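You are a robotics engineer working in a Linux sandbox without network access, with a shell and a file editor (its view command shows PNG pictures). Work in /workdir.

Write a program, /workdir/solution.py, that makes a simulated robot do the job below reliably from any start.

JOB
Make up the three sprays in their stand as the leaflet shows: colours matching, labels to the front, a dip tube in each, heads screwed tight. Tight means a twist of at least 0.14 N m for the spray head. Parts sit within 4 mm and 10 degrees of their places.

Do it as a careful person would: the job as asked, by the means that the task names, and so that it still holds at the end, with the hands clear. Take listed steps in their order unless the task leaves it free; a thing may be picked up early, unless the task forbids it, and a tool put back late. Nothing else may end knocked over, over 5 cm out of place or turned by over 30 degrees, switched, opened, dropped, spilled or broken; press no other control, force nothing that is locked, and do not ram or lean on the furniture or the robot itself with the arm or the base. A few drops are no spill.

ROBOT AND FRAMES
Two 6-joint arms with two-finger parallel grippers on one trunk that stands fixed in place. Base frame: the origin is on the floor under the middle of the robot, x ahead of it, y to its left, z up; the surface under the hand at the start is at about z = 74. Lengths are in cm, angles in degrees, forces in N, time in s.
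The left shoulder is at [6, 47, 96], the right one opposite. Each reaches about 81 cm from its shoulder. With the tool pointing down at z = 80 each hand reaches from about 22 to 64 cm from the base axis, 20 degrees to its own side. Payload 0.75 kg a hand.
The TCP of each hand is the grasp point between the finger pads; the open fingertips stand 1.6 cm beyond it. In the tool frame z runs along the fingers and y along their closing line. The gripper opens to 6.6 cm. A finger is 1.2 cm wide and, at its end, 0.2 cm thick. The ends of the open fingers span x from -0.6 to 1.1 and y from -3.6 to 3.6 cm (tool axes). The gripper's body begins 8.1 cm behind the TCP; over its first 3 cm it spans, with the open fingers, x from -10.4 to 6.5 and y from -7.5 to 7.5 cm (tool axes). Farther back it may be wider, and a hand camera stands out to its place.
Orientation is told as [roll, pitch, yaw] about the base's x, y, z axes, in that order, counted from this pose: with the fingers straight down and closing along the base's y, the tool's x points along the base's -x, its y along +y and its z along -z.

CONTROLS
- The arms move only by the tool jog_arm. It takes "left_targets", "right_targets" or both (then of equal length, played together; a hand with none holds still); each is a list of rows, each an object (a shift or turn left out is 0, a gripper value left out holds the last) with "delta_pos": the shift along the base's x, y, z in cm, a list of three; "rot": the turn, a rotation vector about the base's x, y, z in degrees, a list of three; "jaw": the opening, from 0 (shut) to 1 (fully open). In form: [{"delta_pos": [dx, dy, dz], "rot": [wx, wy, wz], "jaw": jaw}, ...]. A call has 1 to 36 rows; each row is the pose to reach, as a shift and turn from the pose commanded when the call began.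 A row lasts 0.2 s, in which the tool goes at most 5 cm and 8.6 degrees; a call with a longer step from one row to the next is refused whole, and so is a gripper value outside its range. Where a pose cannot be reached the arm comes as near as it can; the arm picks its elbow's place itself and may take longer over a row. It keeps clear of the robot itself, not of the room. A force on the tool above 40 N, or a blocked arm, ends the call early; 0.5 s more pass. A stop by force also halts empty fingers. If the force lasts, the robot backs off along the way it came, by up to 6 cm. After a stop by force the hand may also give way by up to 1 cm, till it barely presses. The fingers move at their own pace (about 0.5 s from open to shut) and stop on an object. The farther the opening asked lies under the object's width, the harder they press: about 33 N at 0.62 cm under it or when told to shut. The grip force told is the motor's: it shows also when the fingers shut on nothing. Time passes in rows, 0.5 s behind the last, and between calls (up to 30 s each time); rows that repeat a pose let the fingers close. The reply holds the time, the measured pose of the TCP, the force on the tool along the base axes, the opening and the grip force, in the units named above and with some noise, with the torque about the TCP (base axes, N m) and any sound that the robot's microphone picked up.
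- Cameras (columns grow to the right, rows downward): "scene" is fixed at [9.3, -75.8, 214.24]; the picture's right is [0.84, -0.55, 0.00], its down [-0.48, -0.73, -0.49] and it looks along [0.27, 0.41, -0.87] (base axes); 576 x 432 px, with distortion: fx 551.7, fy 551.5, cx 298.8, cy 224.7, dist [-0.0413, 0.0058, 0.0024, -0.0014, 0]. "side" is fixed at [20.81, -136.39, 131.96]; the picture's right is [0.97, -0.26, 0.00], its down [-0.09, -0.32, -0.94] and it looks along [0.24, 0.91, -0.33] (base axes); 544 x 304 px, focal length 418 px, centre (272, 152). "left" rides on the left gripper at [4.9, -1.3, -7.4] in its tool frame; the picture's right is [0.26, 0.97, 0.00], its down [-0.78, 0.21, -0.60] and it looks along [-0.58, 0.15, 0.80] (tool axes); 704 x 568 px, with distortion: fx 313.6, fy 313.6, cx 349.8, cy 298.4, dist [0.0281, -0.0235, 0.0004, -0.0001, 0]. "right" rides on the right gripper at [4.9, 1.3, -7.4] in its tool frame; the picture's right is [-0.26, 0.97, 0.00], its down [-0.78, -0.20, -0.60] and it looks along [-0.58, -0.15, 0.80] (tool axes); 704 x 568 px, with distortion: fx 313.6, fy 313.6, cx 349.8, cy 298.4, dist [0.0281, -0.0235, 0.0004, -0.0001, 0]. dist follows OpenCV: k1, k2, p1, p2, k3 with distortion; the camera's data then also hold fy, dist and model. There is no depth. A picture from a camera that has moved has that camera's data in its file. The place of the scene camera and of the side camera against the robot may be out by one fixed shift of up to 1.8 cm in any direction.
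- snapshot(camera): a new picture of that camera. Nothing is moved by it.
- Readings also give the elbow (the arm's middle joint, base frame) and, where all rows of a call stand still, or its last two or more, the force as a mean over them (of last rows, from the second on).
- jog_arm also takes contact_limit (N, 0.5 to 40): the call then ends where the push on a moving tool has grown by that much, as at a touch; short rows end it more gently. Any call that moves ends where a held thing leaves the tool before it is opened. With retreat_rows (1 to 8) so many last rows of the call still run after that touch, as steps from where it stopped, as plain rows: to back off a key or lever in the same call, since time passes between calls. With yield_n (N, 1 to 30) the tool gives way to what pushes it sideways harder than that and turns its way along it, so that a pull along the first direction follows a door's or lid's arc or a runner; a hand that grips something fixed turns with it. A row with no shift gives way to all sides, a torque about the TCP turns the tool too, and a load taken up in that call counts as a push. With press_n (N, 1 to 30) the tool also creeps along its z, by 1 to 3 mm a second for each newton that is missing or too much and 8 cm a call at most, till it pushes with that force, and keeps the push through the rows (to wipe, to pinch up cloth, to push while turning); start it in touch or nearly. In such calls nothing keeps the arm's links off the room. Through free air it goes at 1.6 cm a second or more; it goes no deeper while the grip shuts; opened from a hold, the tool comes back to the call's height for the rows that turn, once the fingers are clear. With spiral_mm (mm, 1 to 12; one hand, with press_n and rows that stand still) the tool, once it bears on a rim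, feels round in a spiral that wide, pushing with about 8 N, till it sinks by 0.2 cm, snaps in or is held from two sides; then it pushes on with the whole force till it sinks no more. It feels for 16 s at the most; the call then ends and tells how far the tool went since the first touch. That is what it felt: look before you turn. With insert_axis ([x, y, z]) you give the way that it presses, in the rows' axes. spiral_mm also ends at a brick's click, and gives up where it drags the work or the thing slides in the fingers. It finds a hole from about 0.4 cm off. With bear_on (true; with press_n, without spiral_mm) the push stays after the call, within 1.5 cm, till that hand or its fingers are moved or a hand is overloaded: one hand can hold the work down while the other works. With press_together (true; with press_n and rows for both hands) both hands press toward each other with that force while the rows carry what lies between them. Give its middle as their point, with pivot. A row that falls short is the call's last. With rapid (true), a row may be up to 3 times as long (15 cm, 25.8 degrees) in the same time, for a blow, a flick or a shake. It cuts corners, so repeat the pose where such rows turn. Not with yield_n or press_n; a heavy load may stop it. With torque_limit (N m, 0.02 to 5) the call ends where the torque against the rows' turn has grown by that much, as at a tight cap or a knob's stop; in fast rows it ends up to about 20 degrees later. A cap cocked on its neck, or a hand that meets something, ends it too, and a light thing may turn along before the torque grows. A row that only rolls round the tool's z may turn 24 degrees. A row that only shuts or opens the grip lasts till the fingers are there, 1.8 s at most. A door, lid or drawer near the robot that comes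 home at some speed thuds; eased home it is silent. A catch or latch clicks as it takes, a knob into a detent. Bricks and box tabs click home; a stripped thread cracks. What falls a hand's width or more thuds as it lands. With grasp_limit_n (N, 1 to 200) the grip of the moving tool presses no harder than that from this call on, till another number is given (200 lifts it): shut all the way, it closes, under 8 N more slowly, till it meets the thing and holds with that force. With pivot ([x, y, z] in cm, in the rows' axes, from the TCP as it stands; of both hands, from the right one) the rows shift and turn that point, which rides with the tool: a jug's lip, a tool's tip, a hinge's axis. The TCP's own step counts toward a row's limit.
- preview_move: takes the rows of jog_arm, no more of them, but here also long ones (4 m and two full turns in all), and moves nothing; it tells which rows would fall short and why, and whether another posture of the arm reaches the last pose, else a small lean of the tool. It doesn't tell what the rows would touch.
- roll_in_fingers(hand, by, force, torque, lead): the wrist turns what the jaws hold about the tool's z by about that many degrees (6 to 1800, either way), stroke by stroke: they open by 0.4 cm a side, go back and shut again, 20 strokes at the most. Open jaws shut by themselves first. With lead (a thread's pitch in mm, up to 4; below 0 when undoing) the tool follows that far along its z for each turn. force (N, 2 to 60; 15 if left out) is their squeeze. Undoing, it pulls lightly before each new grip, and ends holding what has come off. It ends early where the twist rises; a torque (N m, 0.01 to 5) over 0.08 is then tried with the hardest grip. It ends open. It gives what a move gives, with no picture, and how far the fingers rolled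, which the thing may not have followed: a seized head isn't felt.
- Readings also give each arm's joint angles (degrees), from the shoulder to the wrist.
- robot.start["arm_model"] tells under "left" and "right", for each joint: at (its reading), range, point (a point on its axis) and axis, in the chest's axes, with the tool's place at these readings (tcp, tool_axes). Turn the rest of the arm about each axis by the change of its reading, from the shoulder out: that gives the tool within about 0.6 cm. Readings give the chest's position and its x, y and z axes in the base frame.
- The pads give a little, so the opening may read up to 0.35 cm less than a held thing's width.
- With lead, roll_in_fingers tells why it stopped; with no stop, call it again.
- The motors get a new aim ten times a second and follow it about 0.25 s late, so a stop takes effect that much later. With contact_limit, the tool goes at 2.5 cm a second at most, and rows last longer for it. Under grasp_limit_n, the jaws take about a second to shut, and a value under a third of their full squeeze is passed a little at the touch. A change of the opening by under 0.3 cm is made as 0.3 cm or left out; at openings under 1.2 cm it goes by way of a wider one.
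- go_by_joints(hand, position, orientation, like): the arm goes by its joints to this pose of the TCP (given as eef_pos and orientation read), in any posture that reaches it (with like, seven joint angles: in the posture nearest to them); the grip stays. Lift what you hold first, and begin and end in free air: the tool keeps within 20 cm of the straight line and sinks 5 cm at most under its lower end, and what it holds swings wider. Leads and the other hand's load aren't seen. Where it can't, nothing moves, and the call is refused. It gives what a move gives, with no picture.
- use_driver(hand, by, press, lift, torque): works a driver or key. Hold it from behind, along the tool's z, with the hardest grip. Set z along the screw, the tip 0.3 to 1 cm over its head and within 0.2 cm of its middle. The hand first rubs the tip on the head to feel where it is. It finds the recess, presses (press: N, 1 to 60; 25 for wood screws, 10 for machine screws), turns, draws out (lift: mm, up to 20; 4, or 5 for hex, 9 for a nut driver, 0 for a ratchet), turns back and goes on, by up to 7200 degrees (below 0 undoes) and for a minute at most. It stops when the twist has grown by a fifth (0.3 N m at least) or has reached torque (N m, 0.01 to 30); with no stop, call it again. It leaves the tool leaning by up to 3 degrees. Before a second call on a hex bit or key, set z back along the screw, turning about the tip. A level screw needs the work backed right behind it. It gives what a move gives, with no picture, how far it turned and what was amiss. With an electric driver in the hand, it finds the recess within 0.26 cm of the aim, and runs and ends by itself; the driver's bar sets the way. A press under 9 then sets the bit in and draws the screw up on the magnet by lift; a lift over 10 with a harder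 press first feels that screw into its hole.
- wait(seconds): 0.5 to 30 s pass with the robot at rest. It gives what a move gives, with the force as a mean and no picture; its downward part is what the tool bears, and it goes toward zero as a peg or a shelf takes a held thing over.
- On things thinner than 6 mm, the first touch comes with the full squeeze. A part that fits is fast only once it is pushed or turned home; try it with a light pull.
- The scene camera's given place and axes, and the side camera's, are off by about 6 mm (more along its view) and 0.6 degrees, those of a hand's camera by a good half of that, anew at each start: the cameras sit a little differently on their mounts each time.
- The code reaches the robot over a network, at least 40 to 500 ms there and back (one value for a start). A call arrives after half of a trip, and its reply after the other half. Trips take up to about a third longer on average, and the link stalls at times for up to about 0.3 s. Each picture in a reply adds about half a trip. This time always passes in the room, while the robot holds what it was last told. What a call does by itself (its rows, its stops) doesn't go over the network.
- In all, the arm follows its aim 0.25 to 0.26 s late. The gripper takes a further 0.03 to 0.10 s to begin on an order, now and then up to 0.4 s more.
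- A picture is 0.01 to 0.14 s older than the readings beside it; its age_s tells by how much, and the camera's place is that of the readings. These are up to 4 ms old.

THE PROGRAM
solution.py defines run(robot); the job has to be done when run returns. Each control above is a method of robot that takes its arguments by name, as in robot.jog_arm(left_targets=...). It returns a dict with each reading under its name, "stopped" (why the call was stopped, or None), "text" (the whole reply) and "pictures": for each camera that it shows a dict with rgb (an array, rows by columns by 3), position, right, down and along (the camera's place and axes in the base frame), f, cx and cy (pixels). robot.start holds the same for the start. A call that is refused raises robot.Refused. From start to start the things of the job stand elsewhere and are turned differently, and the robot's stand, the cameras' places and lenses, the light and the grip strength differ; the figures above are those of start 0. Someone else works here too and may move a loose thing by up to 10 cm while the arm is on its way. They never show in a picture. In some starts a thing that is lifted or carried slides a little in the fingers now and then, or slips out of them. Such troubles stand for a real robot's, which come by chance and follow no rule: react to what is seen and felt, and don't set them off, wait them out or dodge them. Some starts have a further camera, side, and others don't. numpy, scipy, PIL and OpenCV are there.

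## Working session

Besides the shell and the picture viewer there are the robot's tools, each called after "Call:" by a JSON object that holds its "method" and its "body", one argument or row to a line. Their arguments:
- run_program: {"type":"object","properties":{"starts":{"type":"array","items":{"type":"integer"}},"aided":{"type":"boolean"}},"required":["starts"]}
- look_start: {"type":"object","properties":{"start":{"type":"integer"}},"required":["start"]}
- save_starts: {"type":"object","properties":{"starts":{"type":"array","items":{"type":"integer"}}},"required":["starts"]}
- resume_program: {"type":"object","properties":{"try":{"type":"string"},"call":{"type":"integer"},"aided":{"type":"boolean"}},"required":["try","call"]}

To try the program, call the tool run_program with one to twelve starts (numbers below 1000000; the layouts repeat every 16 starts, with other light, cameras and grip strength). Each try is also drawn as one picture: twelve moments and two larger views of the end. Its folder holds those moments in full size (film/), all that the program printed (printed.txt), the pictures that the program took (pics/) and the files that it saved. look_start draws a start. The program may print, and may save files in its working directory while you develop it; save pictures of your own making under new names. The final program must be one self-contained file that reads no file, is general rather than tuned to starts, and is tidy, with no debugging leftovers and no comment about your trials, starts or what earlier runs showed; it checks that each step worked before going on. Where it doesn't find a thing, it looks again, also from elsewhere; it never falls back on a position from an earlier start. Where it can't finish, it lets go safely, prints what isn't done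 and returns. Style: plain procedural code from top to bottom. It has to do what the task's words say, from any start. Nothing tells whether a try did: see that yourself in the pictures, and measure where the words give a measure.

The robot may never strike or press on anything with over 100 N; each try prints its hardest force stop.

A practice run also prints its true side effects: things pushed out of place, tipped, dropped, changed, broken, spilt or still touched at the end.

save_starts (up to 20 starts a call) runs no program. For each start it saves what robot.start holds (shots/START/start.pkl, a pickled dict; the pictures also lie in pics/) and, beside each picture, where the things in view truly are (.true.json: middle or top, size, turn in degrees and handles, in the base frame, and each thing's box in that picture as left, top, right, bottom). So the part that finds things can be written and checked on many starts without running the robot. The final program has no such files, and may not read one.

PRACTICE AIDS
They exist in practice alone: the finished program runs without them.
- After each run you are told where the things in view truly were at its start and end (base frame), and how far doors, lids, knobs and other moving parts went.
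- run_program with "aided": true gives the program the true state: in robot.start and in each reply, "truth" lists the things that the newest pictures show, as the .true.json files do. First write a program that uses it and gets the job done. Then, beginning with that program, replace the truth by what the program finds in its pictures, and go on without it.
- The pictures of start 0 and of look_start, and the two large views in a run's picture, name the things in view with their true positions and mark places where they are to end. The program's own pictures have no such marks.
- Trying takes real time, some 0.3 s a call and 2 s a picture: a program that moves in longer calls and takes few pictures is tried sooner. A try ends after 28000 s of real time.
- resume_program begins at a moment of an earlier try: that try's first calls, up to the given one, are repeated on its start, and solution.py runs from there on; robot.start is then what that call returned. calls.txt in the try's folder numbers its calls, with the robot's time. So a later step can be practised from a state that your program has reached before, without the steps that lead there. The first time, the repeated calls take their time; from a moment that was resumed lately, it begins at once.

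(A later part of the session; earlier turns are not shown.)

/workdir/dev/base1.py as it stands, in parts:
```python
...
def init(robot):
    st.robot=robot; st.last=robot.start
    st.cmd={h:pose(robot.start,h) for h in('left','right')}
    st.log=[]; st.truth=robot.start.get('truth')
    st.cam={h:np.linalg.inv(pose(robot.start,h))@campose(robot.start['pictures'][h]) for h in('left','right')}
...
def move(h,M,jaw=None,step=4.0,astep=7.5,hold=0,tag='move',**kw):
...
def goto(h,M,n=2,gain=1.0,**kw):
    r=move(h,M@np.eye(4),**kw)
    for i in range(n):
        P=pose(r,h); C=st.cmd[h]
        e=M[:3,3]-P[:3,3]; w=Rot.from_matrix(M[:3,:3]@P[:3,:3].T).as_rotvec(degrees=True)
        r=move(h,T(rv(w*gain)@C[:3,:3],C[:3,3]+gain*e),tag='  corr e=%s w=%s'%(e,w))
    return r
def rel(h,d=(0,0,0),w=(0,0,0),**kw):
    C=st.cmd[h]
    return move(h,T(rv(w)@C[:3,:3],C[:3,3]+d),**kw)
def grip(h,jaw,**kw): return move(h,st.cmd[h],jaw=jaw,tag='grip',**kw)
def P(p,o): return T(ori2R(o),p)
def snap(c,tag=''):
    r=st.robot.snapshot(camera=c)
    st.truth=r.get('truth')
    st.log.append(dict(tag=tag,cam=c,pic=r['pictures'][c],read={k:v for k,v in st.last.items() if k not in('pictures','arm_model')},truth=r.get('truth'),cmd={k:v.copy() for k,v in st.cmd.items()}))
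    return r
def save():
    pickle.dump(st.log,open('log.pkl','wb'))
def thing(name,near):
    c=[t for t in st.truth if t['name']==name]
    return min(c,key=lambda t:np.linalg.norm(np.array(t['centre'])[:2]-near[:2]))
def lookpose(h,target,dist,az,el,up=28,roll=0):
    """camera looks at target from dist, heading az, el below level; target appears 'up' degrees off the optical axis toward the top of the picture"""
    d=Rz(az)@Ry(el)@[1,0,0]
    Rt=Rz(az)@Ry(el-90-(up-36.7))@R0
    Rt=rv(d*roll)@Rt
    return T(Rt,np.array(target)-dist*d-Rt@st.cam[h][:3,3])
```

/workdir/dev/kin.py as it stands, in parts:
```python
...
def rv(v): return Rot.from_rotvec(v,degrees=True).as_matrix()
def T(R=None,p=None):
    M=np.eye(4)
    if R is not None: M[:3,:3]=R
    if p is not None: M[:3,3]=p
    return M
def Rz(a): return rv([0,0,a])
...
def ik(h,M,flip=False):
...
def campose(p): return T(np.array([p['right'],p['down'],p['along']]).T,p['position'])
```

```bash
cd /workdir; head -42 runs/005_start0/printed.txt | cut -c1-260; cat > dev/lm.py <<'EOF'
import sys,pickle,glob
from PIL import Image, ImageDraw
import numpy as np
def load(run):
    d=glob.glob(f'/workdir/runs/{int(run):03d}_*')[0]
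    return pickle.load(open(d+'/log.pkl','rb'))
def mont(ims,cols,sc=1.0,out='/workdir/m.png',labels=None):
    ims=[Image.fromarray(np.ascontiguousarray(i)) if isinstance(i,np.ndarray) else i for i in ims]
    ims=[im.resize((int(im.width*sc),int(im.height*sc)),Image.LANCZOS) for im in ims]
    w=max(i.width for i in ims); h=max(i.height for i in ims)
    W=Image.new('RGB',(w*cols,h*((len(ims)+cols-1)//cols)))
    for i,im in enumerate(ims):
        if labels: ImageDraw.Draw(im).text((3,3),str(labels[i]),fill=(255,255,0))
        W.paste(im,((i%cols)*w,(i//cols)*h))
    W.save(out)
if __name__=='__main__':
    L=load(sys.argv[1]); cols=int(sys.argv[2]); sc=float(sys.argv[3])
    idx=[]
    for a in sys.argv[4:]:
        if '-' in a[1:]: lo,hi=a.split('-'); idx+=list(range(int(lo),min(len(L)-1,int(hi))+1))
        else: idx.append(int(a))
    mont([L[i]['pic']['rgb'][::-1,::-1] if L[i]['cam'] in('left','right') else L[i]['pic']['rgb'] for i in idx],cols,sc,labels=[f"{i} {L[i]['cam']} {L[i]['tag']}" for i in idx])
EOF
python3 dev/lm.py 5 4 0.55 0-15
```

```text
move r t 1.2 p [ 37.61 -13.5   97.24] o [-0.6  0.3  0. ] lag [-0.39 -0.5   0.24] dq [-0.  -0.8  0.9 -0.1  0.6 -0. ] F [-9.4, -10.0, -3.0] T [-0.17, 0.24, 0.03] gap 6.6 0.1 stop None
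move r t 2.8 p [ 41.68 -13.1   88.51] o [ 0.2 -0.6  0.1] lag [-0.32 -0.1   0.51] dq [ 0.2 -1.2  1.  -0.2 -0.4  0.1] F [0.8, 0.1, 4.0] T [-0.25, 0.18, 0.01] gap 6.6 0.1 stop None
{'name': 'spray stand', 'centre': [45.6, -13.0, 76.1], 'size': [31.6, 8.0, 4.2], 'yaw': -88.0, 'tilt': 0, 'foot_top_z': [74.0, 78.2]}
ik [39.04 36.4  65.37 -0.84 77.22 39.22]
move r t 7.1 p [ 46.32 -14.37  90.37] o [ 0.3 -1.2 -0.2] lag [-0.52 -0.12 -0.1 ] dq [ 0.2 -1.   2.   0.2 -1.1  0.3] F [-13.9, -10.4, -2.8] T [0.21, -0.17, -0.03] gap 6.6 0.0 stop None
ik [38.1  43.91 67.34 -0.87 67.74 38.42]
move r t 8.6 p [ 47.99 -14.24  83.02] o [ 0.5 -1.5 -0.2] lag [-0.24  0.01  0.43] dq [ 0.1 -1.   1.1  0.3 -0.5  0.1] F [2.7, 3.0, 3.8] T [-0.19, 0.28, -0.06] gap 6.6 0.0 stop None
ik [ 51.35  29.06 103.42 -53.3   35.21  92.85]
move r t 10.5 p [ 43.8  -14.78  81.66] o [ -1.2 -35.4   0.3] lag [-0.23 -0.53 -1.27] dq [-0.3  1.3  0.4 -0.1 -0.1  0.4] F [7.8, 11.4, -5.7] T [-0.23, 0.02, -0.22] gap 6.6 0.1 stop None
ik [ 55.58  33.53 109.28 -87.64  40.12 129.3 ]
move r t 11.9 p [ 44.11 -14.29  81.75] o [  1.3 -51.3  -1. ] lag [ 0.06 -0.04  0.46] dq [-0.3 -0.7  0.3 -0.2 -0.5  0.2] F [3.0, 2.4, 3.3] T [0.18, 0.23, 0.13] gap 6.6 0.2 stop None
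ik [ 37.71  26.42 105.57  12.79  17.32 -18.47]
move r t 14.4 p [ 44.95 -15.03  81.75] o [  0.5 -29.9  45.6] lag [-0.85 -0.47 -1.29] dq [-0.1  0.8  1.4  2.7 -0.4 -3.3] F [-4.7, -2.6, -4.4] T [0.05, -0.23, 0.02] gap 6.6 0.0 stop None
ik [ 18.11  27.41  99.97  40.36  49.68 -97.86]
move r t 16.9 p [ 46.35 -23.38  84.71] o [  1.8 -31.8  89. ] lag [-0.5  -0.13  0.14] dq [-0.3 -0.1  0.2  0.3  1.4  0.3] F [-11.4, -3.4, 2.0] T [0.04, -0.19, -0.18] gap 6.6 0.0 stop None
ik [ 31.65  34.36  85.19   1.28  59.78 -58.99]
move r t 18.6 p [ 46.46 -21.71  82.79] o [ 1.7 -2.3 89.9] lag [-0.39 -0.34  0.2 ] dq [-0.9 -0.4  0.4  1.9  1.  -1.8] F [-12.2, -6.7, -0.2] T [0.17, -0.21, -0.04] gap 6.6 0.0 stop None
ik [27.51 32.89 87.89 -0.71 58.08 27.87]
move r t 22.0 p [ 47.68 -25.39  81.35] o [-0.4  0.   0.5] lag [-0.55 -0.14 -1.24] dq [ 0.1  1.2  0.7  0.2 -0.6 -0.7] F [13.7, 6.7, -3.6] T [-0.03, 0.21, -0.04] gap 6.6 0.1 stop None
ik [ 38.73  27.78  99.13 -26.6   53.76  99.76]
move r t 24.3 p [ 44.71 -25.33  82.31] o [ -1.1 -21.8 -44.4] lag [-0.19 -0.27 -0.79] dq [ 0.1  1.   0.3 -0.8 -0.2  0.4] F [9.1, 6.5, -4.6] T [0.31, -0.12, 0.1] gap 6.6 0.0 stop None
ik [ 33.53  16.72  98.15  12.87  46.63 -33.8 ]
move r t 28.3 p [ 43.9  -18.01  91.02] o [  1.3 -20.8  59.8] lag [-0.41 -0.28 -0.74] dq [-0.4  0.4  0.9  1.4 -0.  -1.4] F [-6.7, -3.5, -4.4] T [0.07, -0.26, -0.04] gap 6.6 0.1 stop None
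move r t 31.0 p [ 35.84 -25.11  99.04] o [-0.6  1.   0.6] lag [-0.16 -0.11 -0.96] dq [-0.1  0.9  0.9  0.1 -0.4 -0.7] F [-0.1, 0.5, -6.6] T [0.16, -0.27, 0.01] gap 6.6 0.0 stop None
move l t 33.3 p [ 33.9   40.15 100.68] o [ 0.5 -0.5  0.2] lag [-0.1   0.15  0.68] dq [ 0.2 -0.6 -0.7 -0.6  1.   0.6] F [1.5, 0.0, 5.6] T [0.03, 0.3, -0.03] gap 6.6 0.0 stop None
move l t 35.0 p [38.43 29.98 96.25] o [1.1 0.4 0.1] lag [-0.57  0.28  0.25] dq [ 0.4 -0.6  0.3 -0.8  1.2  0.7] F [-7.7, 5.2, -1.8] T [0.15, 0.3, 0.03] gap 6.6 0.1 stop None
{'name': 'refill bottle', 'centre': [39.0, 29.7, 81.9], 'size': [5.9, 3.8, 14.2], 'yaw': -164.0, 'tilt': 0, 'foot_top_z': [74.8, 89.0]}
move l t 39.2 p [38.84 29.64 93.68] o [ 0.7 -0.6 15.6] lag [-0.16 -0.06  0.68] dq [ 0.6 -0.6 -0.6 -0.9  1.3  0.6] F [2.1, -1.1, 4.7] T [0.2, 0.23, -0.05] gap 6.6 0.1 stop None
  corr e=[ 0.16  0.06 -0.68] w=[-0.84  0.39  0.4 ] l t 40.1 p [39.01 29.7  92.96] o [ 0.4 -0.2 16.2] lag [-0.15 -0.06  0.64] dq [ 0.9 -0.5 -0.7 -1.4  1.3  1.3] F [2.5, -1.8, 5.1] T [0.2, 0.22, 0.04] gap 6.6 0.2 stop None
  corr e=[-0.01  0.    0.04] w=[-0.44  0.08 -0.2 ] l t 41.0 p [38.98 29.71 92.87] o [-0.1  0.3 16.3] lag [-0.17 -0.05  0.51] dq [ 0.7 -0.4 -0.5 -1.1  1.3  1.4] F [2.4, -2.2, 5.1] T [0.2, 0.29, -0.04] gap 6.6 0.1 stop None
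  corr e=[ 0.02 -0.01  0.13] w=[ 0.18 -0.26 -0.3 ] l t 41.9 p [38.98 29.71 92.87] o [-0.1  0.3 15.8] lag [-0.19 -0.04  0.38] dq [ 0.6 -0.2 -0.5 -0.8  1.2  0.8] F [-0.6, -0.1, 2.4] T [0.02, -0.04, -0.02] gap 6.6 0.1 stop None
  corr e=[ 0.02 -0.01  0.13] w=[ 0.18 -0.26  0.2 ] l t 42.8 p [39.03 29.79 92.88] o [ 0.1  0.1 15.8] lag [-0.16  0.05  0.26] dq [ 0.4 -0.1 -0.4 -0.9  1.1  0.5] F [-0.4, 1.0, 0.9] T [-0.13, -0.11, 0.0] gap 6.6 0.1 stop None
move l t 44.1 p [39.09 29.79 88.74] o [-0.1 -0.1 15.8] lag [-0.1   0.05  0.72] dq [ 0.4 -0.6 -0.6 -0.9  1.6  0.7] F [2.7, -1.3, 5.6] T [0.08, 0.29, 0.0] gap 6.6 0.0 stop None
grip l t 47.7 p [39.04 29.79 88.52] o [-0.2 -0.2 16.1] lag [-0.15  0.05  0.5 ] dq [ 0.4 -0.5 -0.3 -0.9  1.1  0.9] F [0.5, -1.6, 4.4] T [0.16, 0.24, -0.02] gap 2.57 15.0 stop None
move l t 49.6 p [ 39.19  29.79 104.78] o [ 1.4  1.2 16.1] lag [-0.    0.05 -1.24] dq [ 0.4  1.6  0.5 -0.9  0.3  0.4] F [-0.2, 0.1, -5.8] T [-0.17, -0.2, -0.04] gap 2.33 15.0 stop None
move l t 52.1 p [ 32.08   4.1  107.92] o [  0.8   0.4 -39.7] lag [ 0.08  0.1  -0.08] dq [ 0.2  0.8 -1.3 -0.7  1.1  0.1] F [-11.1, 18.1, -11.3] T [-0.18, -0.06, -0.05] gap 2.33 15.0 stop None
[  61.5    -2.28  126.58  178.41   17.61 -178.63]
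move r t 54.8 p [ 24.32 -21.82 104.  ] o [ 0.7  0.4 59.4] lag [0.32 0.18 0.  ] dq [-0.7  1.  -1.   0.7  0.5 -0.2] F [6.9, 8.8, 2.4] T [0.19, -0.17, -0.04] gap 6.6 0.2 stop None
move r t 57.3 p [ 28.41  -7.14 104.35] o [  0.4 -61.4  62.1] lag [-0.7  -3.05  0.79] dq [  -2.    -7.1   -2.3 -142.3  -13.   141.3] F [3.2, -0.4, 3.6] T [-0.23, 0.14, 0.17] gap 6.6 0.1 stop None
move l t 58.8 p [ 32.09   3.87 107.67] o [  0.6   0.7 -62.2] lag [ 0.09 -0.13 -0.33] dq [ 0.2  1.5 -2.  -0.7  1.2  0.3] F [6.5, -8.5, 7.2] T [0.28, 0.19, 0.03] gap 2.33 14.6 stop None
move l t 60.5 p [ 32.15   3.75 106.84] o [ -0.1   1.4 -84.7] lag [ 0.15 -0.25 -1.16] dq [ 0.3  1.5 -0.3 -0.6  0.   0.4] F [2.0, -3.0, -1.1] T [-0.08, -0.01, -0.01] gap 2.33 14.5 stop None
move l t 62.0 p [ 31.98   3.64 106.91] o [  -1.     0.8 -107.3] lag [-0.02 -0.36 -1.09] dq [ 0.2  1.5 -0.5  0.1  0.1  0.4] F [-6.5, 11.8, -10.0] T [-0.3, -0.13, 0.01] gap 2.33 14.8 stop None
```

View /workdir/m.png

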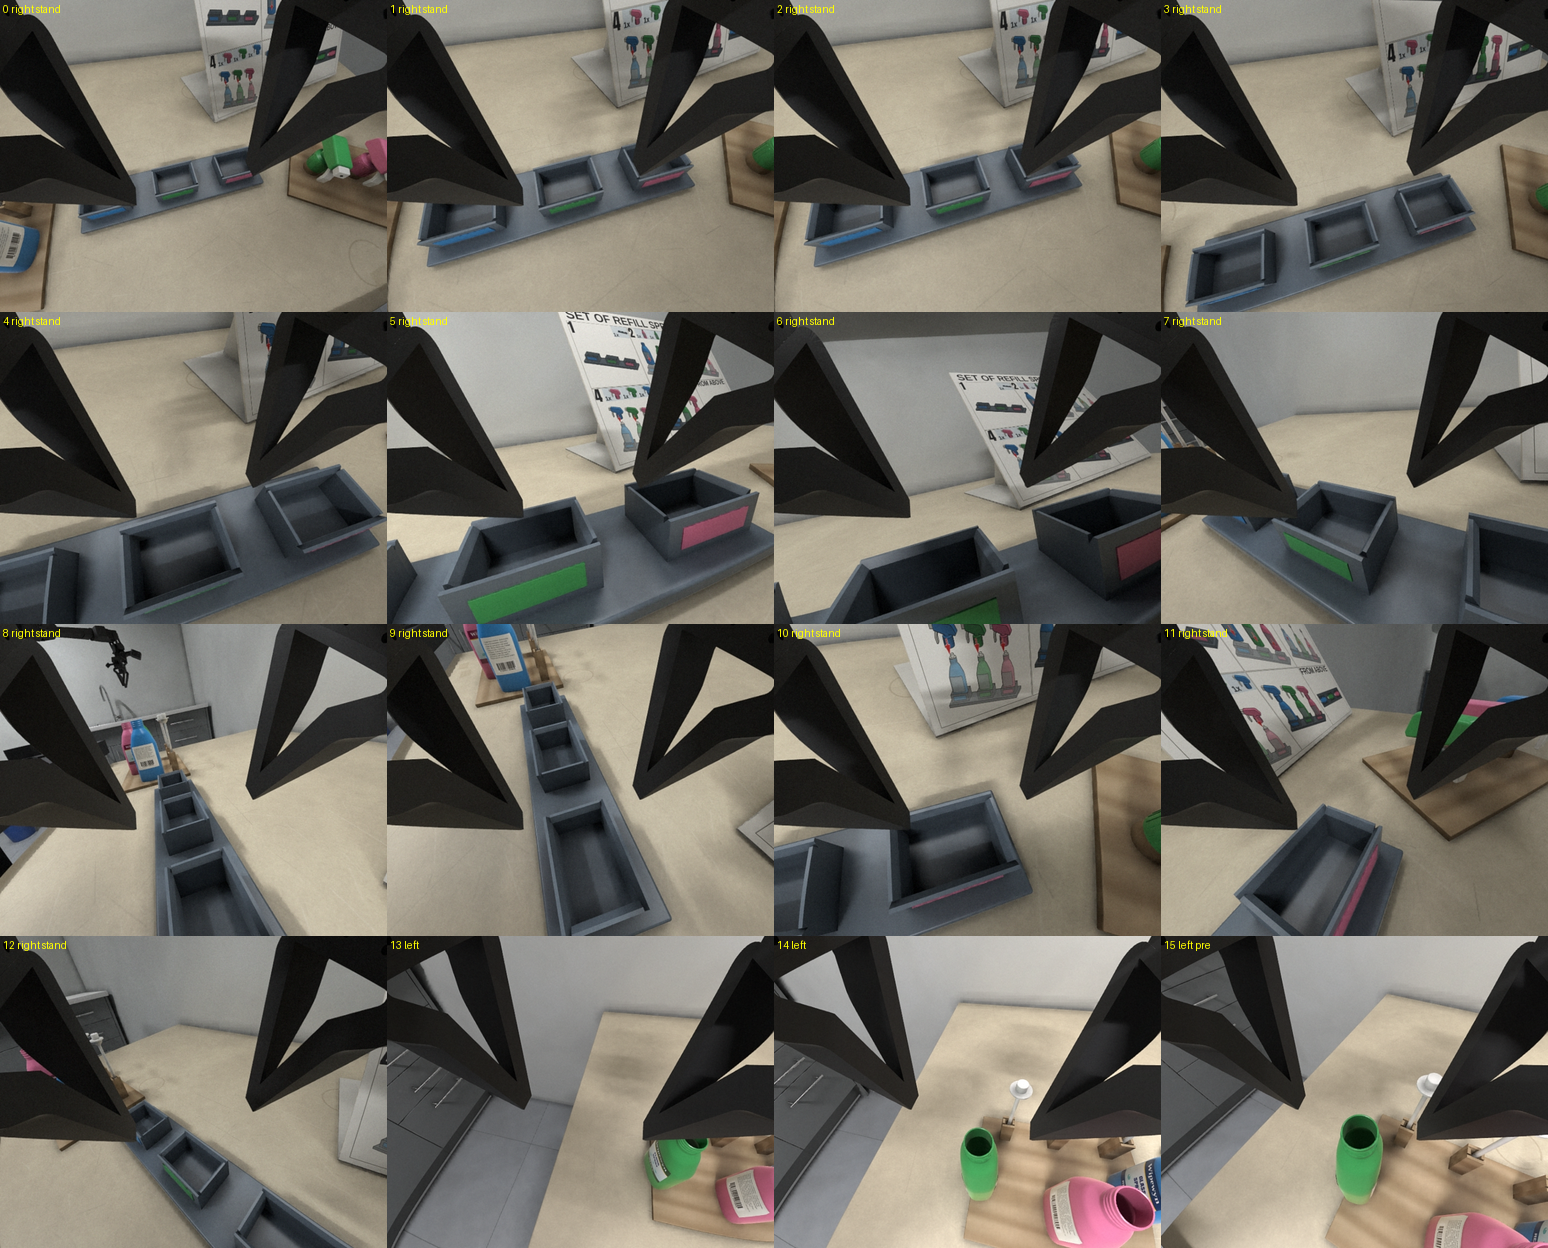

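```bash
cd /workdir; python3 dev/lm.py 5 4 0.55 16-31
```

```text
(no output)
```

View /workdir/m.png

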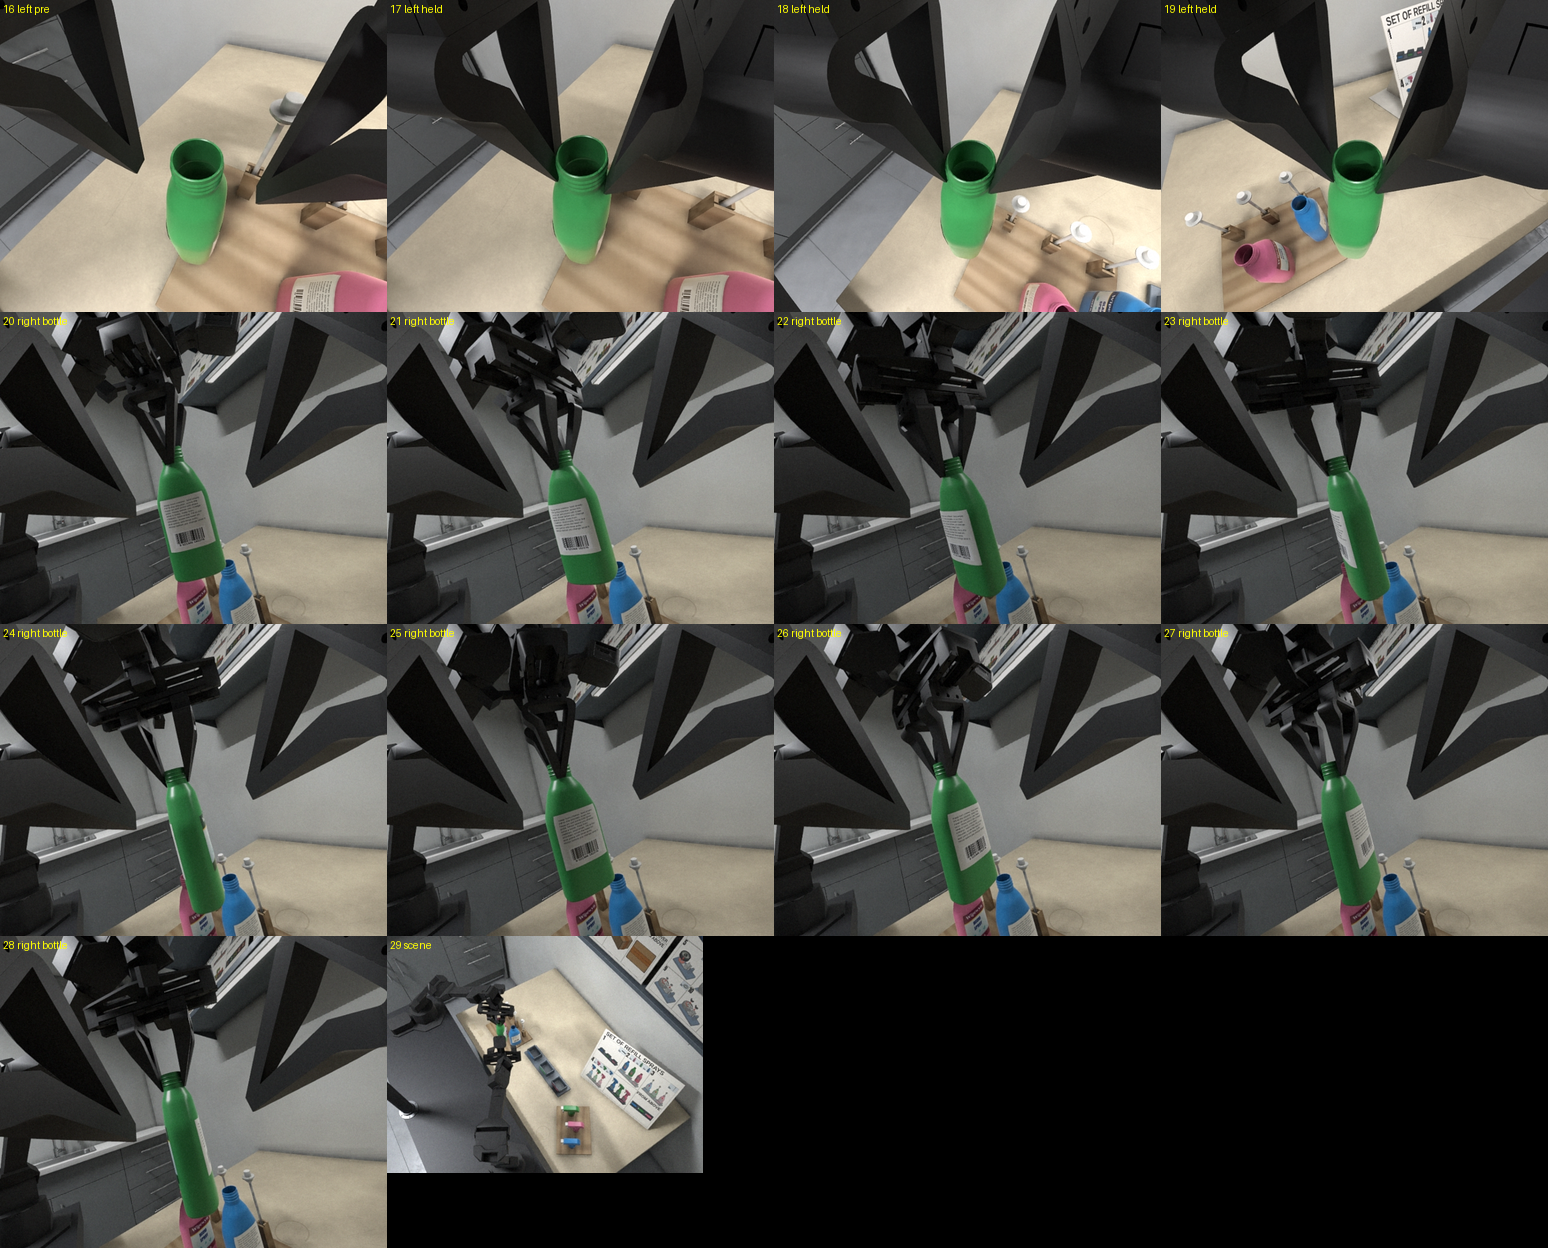

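```bash
cd /workdir; cat >> dev/lm.py <<'EOF'
def crop(rgb,x0,y0,x1,y1,sc=3,gain=1.0,grid=20):
    import cv2
    a=np.clip(255*(rgb[y0:y1,x0:x1]/255.)**(1/gain),0,255).astype(np.uint8)
    a=cv2.resize(a,None,fx=sc,fy=sc,interpolation=cv2.INTER_CUBIC)
    im=Image.fromarray(a); d=ImageDraw.Draw(im)
    if grid:
        for x in range(-(-x0//grid)*grid,x1,grid):
            d.line([((x-x0+.5)*sc,0),((x-x0+.5)*sc,8)],fill=(255,0,0)); d.text(((x-x0)*sc+3,8),str(x),fill=(255,0,0))
        for y in range(-(-y0//grid)*grid,y1,grid):
            d.line([(0,(y-y0+.5)*sc),(8,(y-y0+.5)*sc)],fill=(255,0,0)); d.text((9,(y-y0)*sc),str(y),fill=(255,0,0))
            for x in range(-(-x0//grid)*grid,x1,grid): d.ellipse([(x-x0+.5)*sc-1,(y-y0+.5)*sc-1,(x-x0+.5)*sc+1,(y-y0+.5)*sc+1],fill=(255,0,0))
    return im
EOF
python3 - <<'EOF'
import sys; sys.path.insert(0,'dev')
from lm import *
L=load(5)
mont([crop(L[5]['pic']['rgb'],0,0,704,300,2,1.7),crop(L[4]['pic']['rgb'],0,0,704,300,2,1.7)],1)
EOF
```

```text
(no output)
```

View /workdir/m.png

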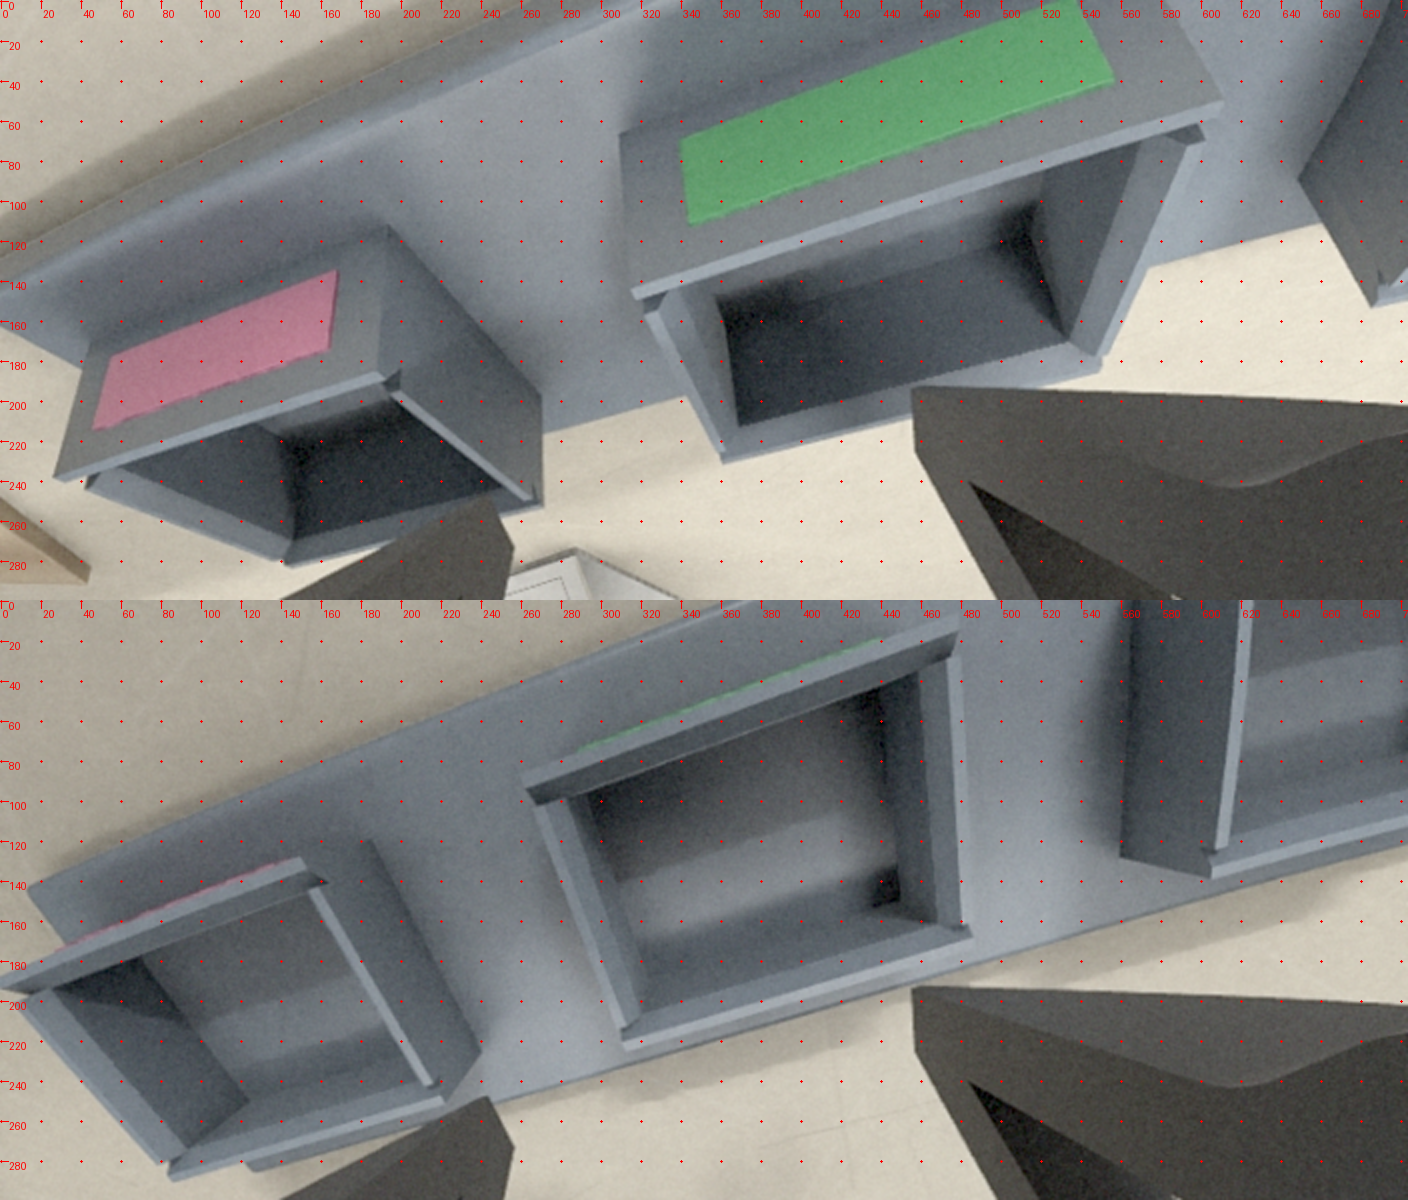

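```bash
cd /workdir; python3 - <<'EOF'
import sys; sys.path.insert(0,'dev')
from lm import *
from kin import *
import cv2
from scipy.optimize import least_squares
np.set_printoptions(precision=2,suppress=True)
L=load(5)
def proj(pic,C,X):
    Y=(X-C[:3,3])@C[:3,:3]; x=Y[:,:2]/Y[:,2:]; r2=(x**2).sum(1,keepdims=True); k=pic['dist']
    return x*(1+k[0]*r2+k[1]*r2*r2)*pic['f']+[pic['cx'],pic['cy']]
def pts(s):
    p,a,b,t,ia,ib,iz,la,z0,z1=s; H=4.2
    A=[((a,-b,H),(316,144)),((-a,-b,H),(610,49)),((a,-b,t),(309,66)),((a,b,H),(361,231)),((-a,b,H),(550,184)),
       ((la,-b-.03,z0),(340,69)),((la,-b-.03,z1),(344,111)),((-la,-b-.03,z1),(556,39)),
       ((p+a,-b,H),(27,236)),((p-a,-b,H),(188,184)),((p+a,-b,t),(44,170)),((p-a,-b,t),(193,112)),((p-a,b,t),(270,198)),((p-a,b,H),(270,252)),((p+a,b,H),(142,283)),
       ((p+la,-b-.03,z0),(55,178)),((p-la,-b-.03,z0),(168,134)),((p-la,-b-.03,z1),(163,173)),((p+la,-b-.03,z1),(46,214)),
       ((ia,ib,iz),(368,212)),((-ia,ib,iz),(534,170)),((-p+a,b,t),(648,90)),((-p+a,b,H),(686,153))]
    B=[((15.8,-4,t),(13,143)),((15.8,4,t),(127,285)),((a,-b,H),(260,86)),((-a,-b,H),(478,6)),((a,b,H),(312,224)),((-a,b,H),(485,167)),
       ((ia,-ib,iz),(284,99)),((-ia,-ib,iz),(458,35)),((ia,ib,iz),(319,201)),((-ia,ib,iz),(468,151)),
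       ((p-a,-b,H),(149,128)),((p+a,b,H),(86,290)),((p-a,b,H),(223,252)),((p-a,-b,t),(186,119)),((p-a,b,t),(240,226)),((-p+a,b,H),(606,139)),((-p+a,b,t),(560,128))]
    return A,B
S=T(Rz(-88),[45.6,-13,74])
def res(x):
    out=[]
    for k,(i,Q) in enumerate(zip((5,4),pts(x[12:]))):
        C=np.linalg.inv(S)@campose(L[i]['pic']); d=x[6*k:6*k+6]; C=T(rv(d[:3])@C[:3,:3],C[:3,3]+d[3:])
        out.append((proj(L[i]['pic'],C,np.array([q[0] for q in Q]))-np.array([q[1] for q in Q])).ravel())
    return np.concatenate(out)
r=least_squares(res,np.r_[np.zeros(12),11.5,3.6,2.6,.8,3.1,2.1,3.6,2.5,1.5,3.2],loss='soft_l1')
print(r.x[:6],r.x[6:12],r.x[12:]); print(r.fun.round(0))
EOF
```

```text
[-1.55 -1.65 -2.16  1.22  1.23  0.43] [-3.6   0.81  0.59  0.85  0.93  0.69] [11.38  3.56  2.48  1.2   3.05  1.91  3.78  2.63  1.87  3.48]
[-1. -1.  0. -0.  0.  0. -0.  0. -1.  1. -0.  1.  1.  0.  0.  1. -2.  1.
 -1. -0. -0.  1.  0. -1. -0. -0.  0.  1.  2.  0.  1. -1.  0.  0.  1. -0.
  0. -1.  0.  0. -0. -1.  1. -1. -0. -0. -0. -0.  1.  2.  0. -0. -0. -1.
  0. -0.  1.  5. -1.  1.  0.  1.  1.  3. -0.  7.  1. -1. -0. -0. -2. -2.
 -1.  0.  0. -1. -0. -2. -0. -1.]
```

```bash
cd /workdir; python3 - <<'EOF'
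import sys; sys.path.insert(0,'dev')
from lm import *
L=load(5)
mont([crop(L[i]['pic']['rgb'],270,40,440,340,3,1.5).rotate(180) for i in (20,24,28)],3)
for i in range(17,29): print(i,[(t['centre'],t['yaw'],t['tilt'],t['foot_top_z']) for t in L[i]['truth'] if t['name']=='refill bottle' and t['centre'][2]>85],L[i]['read']['left_eef_pos'],L[i]['read']['left_orientation'])
EOF
```

```text
17 [] [39.04, 29.79, 88.52] [-0.2, -0.2, 16.1]
18 [([39.2, 30.3, 97.9], -158.0, 4, [90.6, 105.1])] [39.19, 29.79, 104.78] [1.4, 1.2, 16.1]
19 [([32.3, 4.2, 100.9], 147.0, 4, [93.6, 108.1])] [32.08, 4.1, 107.92] [0.8, 0.4, -39.7]
20 [([32.3, 4.1, 100.9], 147.0, 4, [93.6, 108.1])] [32.08, 3.99, 107.95] [0.8, 0.5, -39.9]
21 [([32.4, 4.1, 100.6], 125.0, 4, [93.3, 107.9])] [32.09, 3.87, 107.67] [0.6, 0.7, -62.2]
22 [([32.5, 4.0, 99.7], 102.0, 4, [92.4, 107.1])] [32.15, 3.75, 106.84] [-0.1, 1.4, -84.7]
23 [([32.4, 3.9, 99.9], 80.0, 4, [92.6, 107.2])] [31.98, 3.64, 106.91] [-1.0, 0.8, -107.3]
24 [([32.4, 3.8, 100.0], 57.0, 3, [92.7, 107.2])] [31.91, 3.68, 107.07] [-1.3, 0.1, -129.7]
25 [([32.3, 4.1, 100.8], 169.0, 4, [93.5, 108.1])] [32.04, 3.95, 107.85] [1.3, 0.0, -17.8]
26 [([32.1, 4.0, 100.9], -168.0, 3, [93.6, 108.1])] [31.94, 3.93, 107.93] [1.5, -0.2, 4.7]
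27 [([32.1, 3.9, 100.8], -146.0, 3, [93.5, 108.1])] [31.96, 3.91, 107.89] [1.5, -0.8, 27.2]
28 [([32.0, 3.7, 100.9], -123.0, 3, [93.6, 108.1])] [31.93, 3.82, 107.98] [1.5, -0.9, 49.4]
```

View /workdir/m.png

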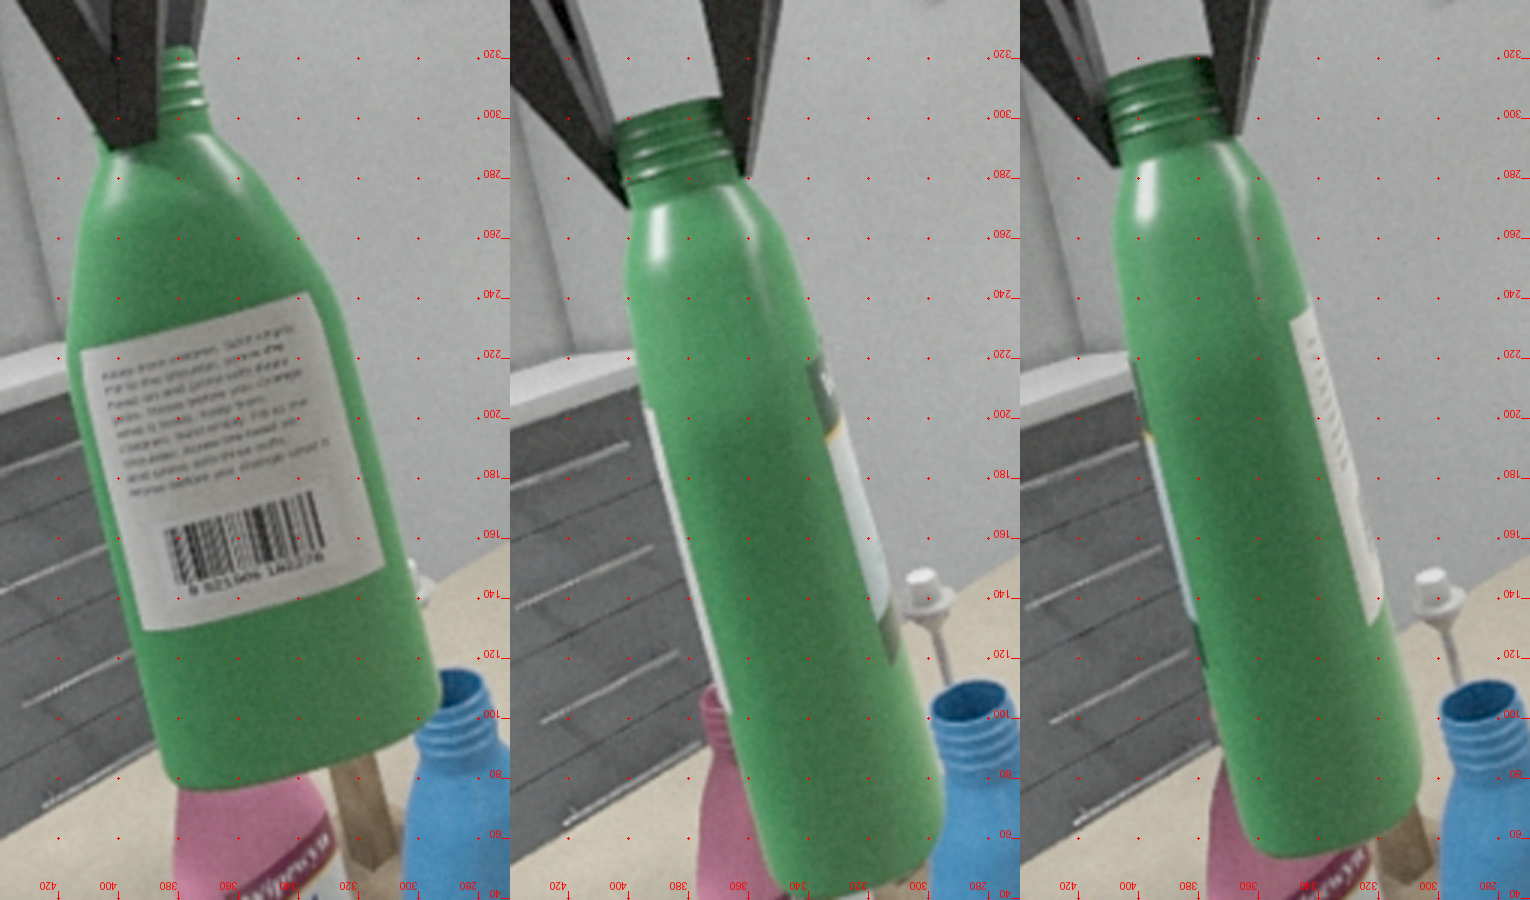

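```bash
cd /workdir; cat dev/kin.py dev/base1.py > solution.py; cat >> solution.py <<'EOF'
def run(robot):
    init(robot)
    try: go(robot)
    finally: save()
def go(robot):
    move('left',P([34,40,104],[0,0,0]))
    # head
    move('right',P([40,-38,95],[0,0,-34])); robot.wait(seconds=2); snap('right','head')
    b=thing('spray head',np.array([42,-39])); print(b); c=np.array(b['centre'])+Rz(b['yaw'])@[1.2,0,0]
    goto('right',P([c[0],c[1],87],[0,0,b['yaw']]),n=2); snap('right','pre')
    rel('right',[0,0,-4.8]); snap('right','pre')
    grip('right',0,grasp_limit_n=20); snap('right','held')
    rel('right',[0,0,6],step=1.5); snap('right','held')
    rel('right',[0,0,10])
    move('right',P([30,-4,97],[0,0,0])); snap('right','held')
    move('left',P([26,20,104],[0,0,-65]))
    M=lookpose('left',[30,-4,95],13,-65,5,up=-6); print(ik('left',M),M)
    move('left',M); snap('left','head')
    for a in (30,60,90,120,150,185):
        move('right',P([30,-4,97],[0,0,a]),astep=7); snap('left','head')
    move('right',P([30,-4,97],[0,0,90]))
    move('right',P([30,-4,97],[0,0,0]))
    for a in (-30,-60,-90):
        move('right',P([30,-4,97],[0,0,a]),astep=7); snap('left','head')
    move('right',P([30,-4,97],[0,0,30]))
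    move('right',P([30,-6,100],[0,-45,60])); snap('left','head under')
    move('right',P([30,-8,100],[0,-75,80])); snap('left','head under')
    move('right',P([30,-20,100],[0,0,0]))
    move('left',P([26,20,104],[0,0,-40]))
    # put the head back
    goto('right',P([c[0],c[1],87],[0,0,b['yaw']]),n=2)
    rel('right',[0,0,-4.4],step=1); grip('right',1); rel('right',[0,0,12]); snap('right','back')
    # stand
    move('right',P([42,-13,88],[0,0,0])); robot.wait(seconds=2); snap('right','stand')
    s=thing('spray stand',np.zeros(3)); c=np.array(s['centre']); print(s)
    goto('right',P([c[0],c[1],83],[0,0,s['yaw']+180]),n=2); snap('right','stand')
    rel('right',[0,0,-5],step=1.5); snap('right','stand')
    grip('right',0,grasp_limit_n=200); print(robot.wait(seconds=1)['text'])
    rel('right',[0,0,4],step=1); snap('right','stand'); snap('scene')
    move('right',P([36,-14,81],[0,0,s['yaw']+180-40]),step=2); snap('right','stand')
    rel('right',[0,0,-3],step=1); grip('right',1); rel('right',[0,0,18]); snap('right','stand')
    # tube
    move('left',P([43,27,98],[0,0,0])); robot.wait(seconds=2); snap('left','tube')
    b=thing('dip tube',np.array([46,27])); print(b); c=np.array(b['centre'])
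    goto('left',P([c[0],c[1],93],[0,0,0]),n=3); snap('left','pre')
    rel('left',[0,0,-2.9]); snap('left','pre')
    grip('left',0,grasp_limit_n=15); snap('left','held')
    rel('left',[0,0,18]); snap('left','held')
    move('left',P([30,4,106],[0,0,0])); snap('left','held')
    move('right',P([24,-22,104],[0,0,65]))
    move('right',lookpose('right',[30,4,103],13,65,5,up=-6)); snap('right','tube')
    rel('left',w=[0,0,-25]); snap('right','tube')
    rel('left',[0,0,6]); snap('right','tube')
    snap('scene')
EOF
```

```text
(no output)
```

Call:
{"method": "run_program", "body": {
  "starts": [0],
  "aided": true
}}

```text
start 0: the program ran to its end; ended at 120 s after 98 calls; force stops 1, the hardest at 40 N; side effects: dip tube is still touched; picture: runs/006_start0/film.png
truly, at the start (base frame, cm): spray stand middle [45.6, -13.0, 76.1], turned -88.0 degrees; refill bottle middle [40.7, 10.7, 81.9], turned 176.0 degrees; dip tube middle [45.9, 26.6, 82.0], turned 92.0 degrees; refill bottle middle [39.0, 29.7, 81.9], turned -164.0 degrees; dip tube middle [46.2, 19.1, 82.0], turned 92.0 degrees; refill bottle middle [37.0, 18.9, 81.9], turned 7.0 degrees; dip tube middle [46.7, 11.9, 82.0], turned 92.0 degrees; spray head middle [33.7, -51.6, 79.7], turned -34.0 degrees; spray head middle [42.1, -39.0, 79.7], turned -34.0 degrees; spray head middle [39.6, -46.4, 79.7], turned -34.0 degrees; spray head board middle [39.5, -46.3, 75.7], turned -124.0 degrees
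truly, at the end (base frame, cm): spray stand middle [45.6, -13.0, 76.1], turned -88.0 degrees; refill bottle middle [40.7, 10.7, 81.9], turned 176.0 degrees; dip tube middle [28.1, 2.6, 101.9], turned 60.0 degrees; refill bottle middle [39.0, 29.7, 81.9], turned -164.0 degrees; dip tube middle [46.1, 19.1, 82.0], turned 92.0 degrees; refill bottle middle [37.0, 18.9, 81.9], turned 7.0 degrees; dip tube middle [46.7, 11.9, 82.0], turned 92.0 degrees; spray head middle [33.4, -51.8, 79.7], turned -33.0 degrees; spray head middle [53.5, -30.6, 75.7], turned -50.0 degrees; spray head middle [39.2, -46.5, 79.7], turned -33.0 degrees; bottle and tube board middle [40.8, 19.1, 77.0], turned -88.0 degrees
6.1, -2.4] T [0.16, 0.28, 0.01] gap 6.6 0.0 stop None
{'name': 'dip tube', 'centre': [45.9, 26.6, 82.0], 'size': [2.4, 2.4, 14.4], 'yaw': 92.0, 'tilt': 1, 'foot_top_z': [74.8, 89.2]}
move l t 99.8 p [43.43 25.6  93.08] o [ 0.6  0.8 -9.9] lag [-2.47 -1.    0.08] dq [ 2.8 -2.4  3.6 -0.3 -0.2 -7.1] F [-10.5, 5.6, -1.0] T [0.13, 0.25, 0.05] gap 6.6 0.1 stop None
  corr e=[ 2.47  1.   -0.08] w=[-0.67 -0.75  9.9 ] l t 100.9 p [46.05 26.52 92.95] o [ 0.1 -0.5 -0.4] lag [-2.32 -1.08  0.03] dq [ 2.7 -2.6  4.1 -0.5 -0.9 -7.6] F [-12.6, 5.8, -2.6] T [-0.05, -0.28, -0.02] gap 6.6 0.0 stop None
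  corr e=[-0.15  0.08  0.05] w=[-0.1  0.5  0.4] l t 101.7 p [46.02 26.56 92.98] o [-0.1  0.1  0.3] lag [-2.2  -1.12  0.01] dq [ 2.6 -2.3  3.8 -0.3 -0.9 -7.3] F [-11.6, 5.2, -2.7] T [-0.1, -0.29, -0.03] gap 6.6 0.0 stop None
  corr e=[-0.12  0.04  0.02] w=[ 0.1 -0.1 -0.3] l t 102.6 p [46.02 26.64 92.98] o [0.1 0.  0.3] lag [-2.08 -1.08 -0.01] dq [ 2.6 -2.   3.4 -0.4 -0.6 -7.1] F [0.4, 0.6, 1.4] T [-0.03, 0.09, -0.05] gap 6.6 0.1 stop None
move l t 103.8 p [46.15 26.59 90.72] o [-0.2 -0.6  0.2] lag [-1.95 -1.13  0.63] dq [ 2.6 -2.6  3.1 -0.5 -0.4 -7.1] F [3.5, -1.3, 4.2] T [0.06, 0.25, -0.01] gap 6.6 0.0 stop None
grip l t 107.7 p [46.13 26.57 90.52] o [-0.2 -0.5  0.2] lag [-1.97 -1.15  0.43] dq [ 2.6 -2.4  3.2 -0.5 -0.6 -7.1] F [0.9, -0.4, 2.7] T [0.09, 0.04, -0.02] gap 1.08 15.6 stop None
move l t 109.7 p [ 46.24  26.57 107.3 ] o [0.3 0.6 0.4] lag [-1.86 -1.15 -0.79] dq [ 2.5 -2.1  4.9 -0.4 -1.5 -7.3] F [-7.4, 4.0, -7.2] T [-0.1, -0.24, 0.01] gap 1.08 16.0 stop None
move l t 112.4 p [ 28.22   2.88 106.04] o [ 0.9  0.2 -9.8] lag [-1.78 -1.12  0.04] dq [ 2.6  1.6 -2.7 -0.3  1.9 -7.3] F [-8.9, 17.1, -9.5] T [-0.21, -0.08, -0.03] gap 1.08 16.2 stop None
move r t 114.4 p [ 30.62 -21.53  92.72] o [ -27.5  -26.5 -120. ] lag [  6.62   0.47 -11.28] dq [-17.1  35.2 -16.7  16.1  15.5 172.6] F [10.7, 8.0, -1.5] T [-0.08, 0.26, 0.02] gap 6.57 0.0 stop None
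move r t 116.2 p [35.51 -0.71 91.15] o [ -30.1   15.7 -119.5] lag [  6.22  -0.25 -10.8 ] dq [-16.8  30.1 -29.8  32.6  38.8 154.1] F [-11.2, -11.5, -1.2] T [-0.21, 0.12, 0.21] gap 6.57 0.1 stop None
move l t 118.0 p [ 28.19   2.71 105.89] o [  0.6   0.4 -34.4] lag [-1.81 -1.29 -0.11] dq [ 2.7  1.6 -2.4 -0.3  1.4 -6.8] F [1.2, -4.0, 4.1] T [0.19, 0.17, 0.03] gap 1.08 15.5 stop None
move l t 119.4 p [ 28.17   2.76 110.54] o [  0.5   0.4 -34.5] lag [-1.83 -1.24 -1.46] dq None F [-4.7, 12.0, -7.1] T [-0.3, -0.08, -0.03] gap 1.08 15.4 stop None
```

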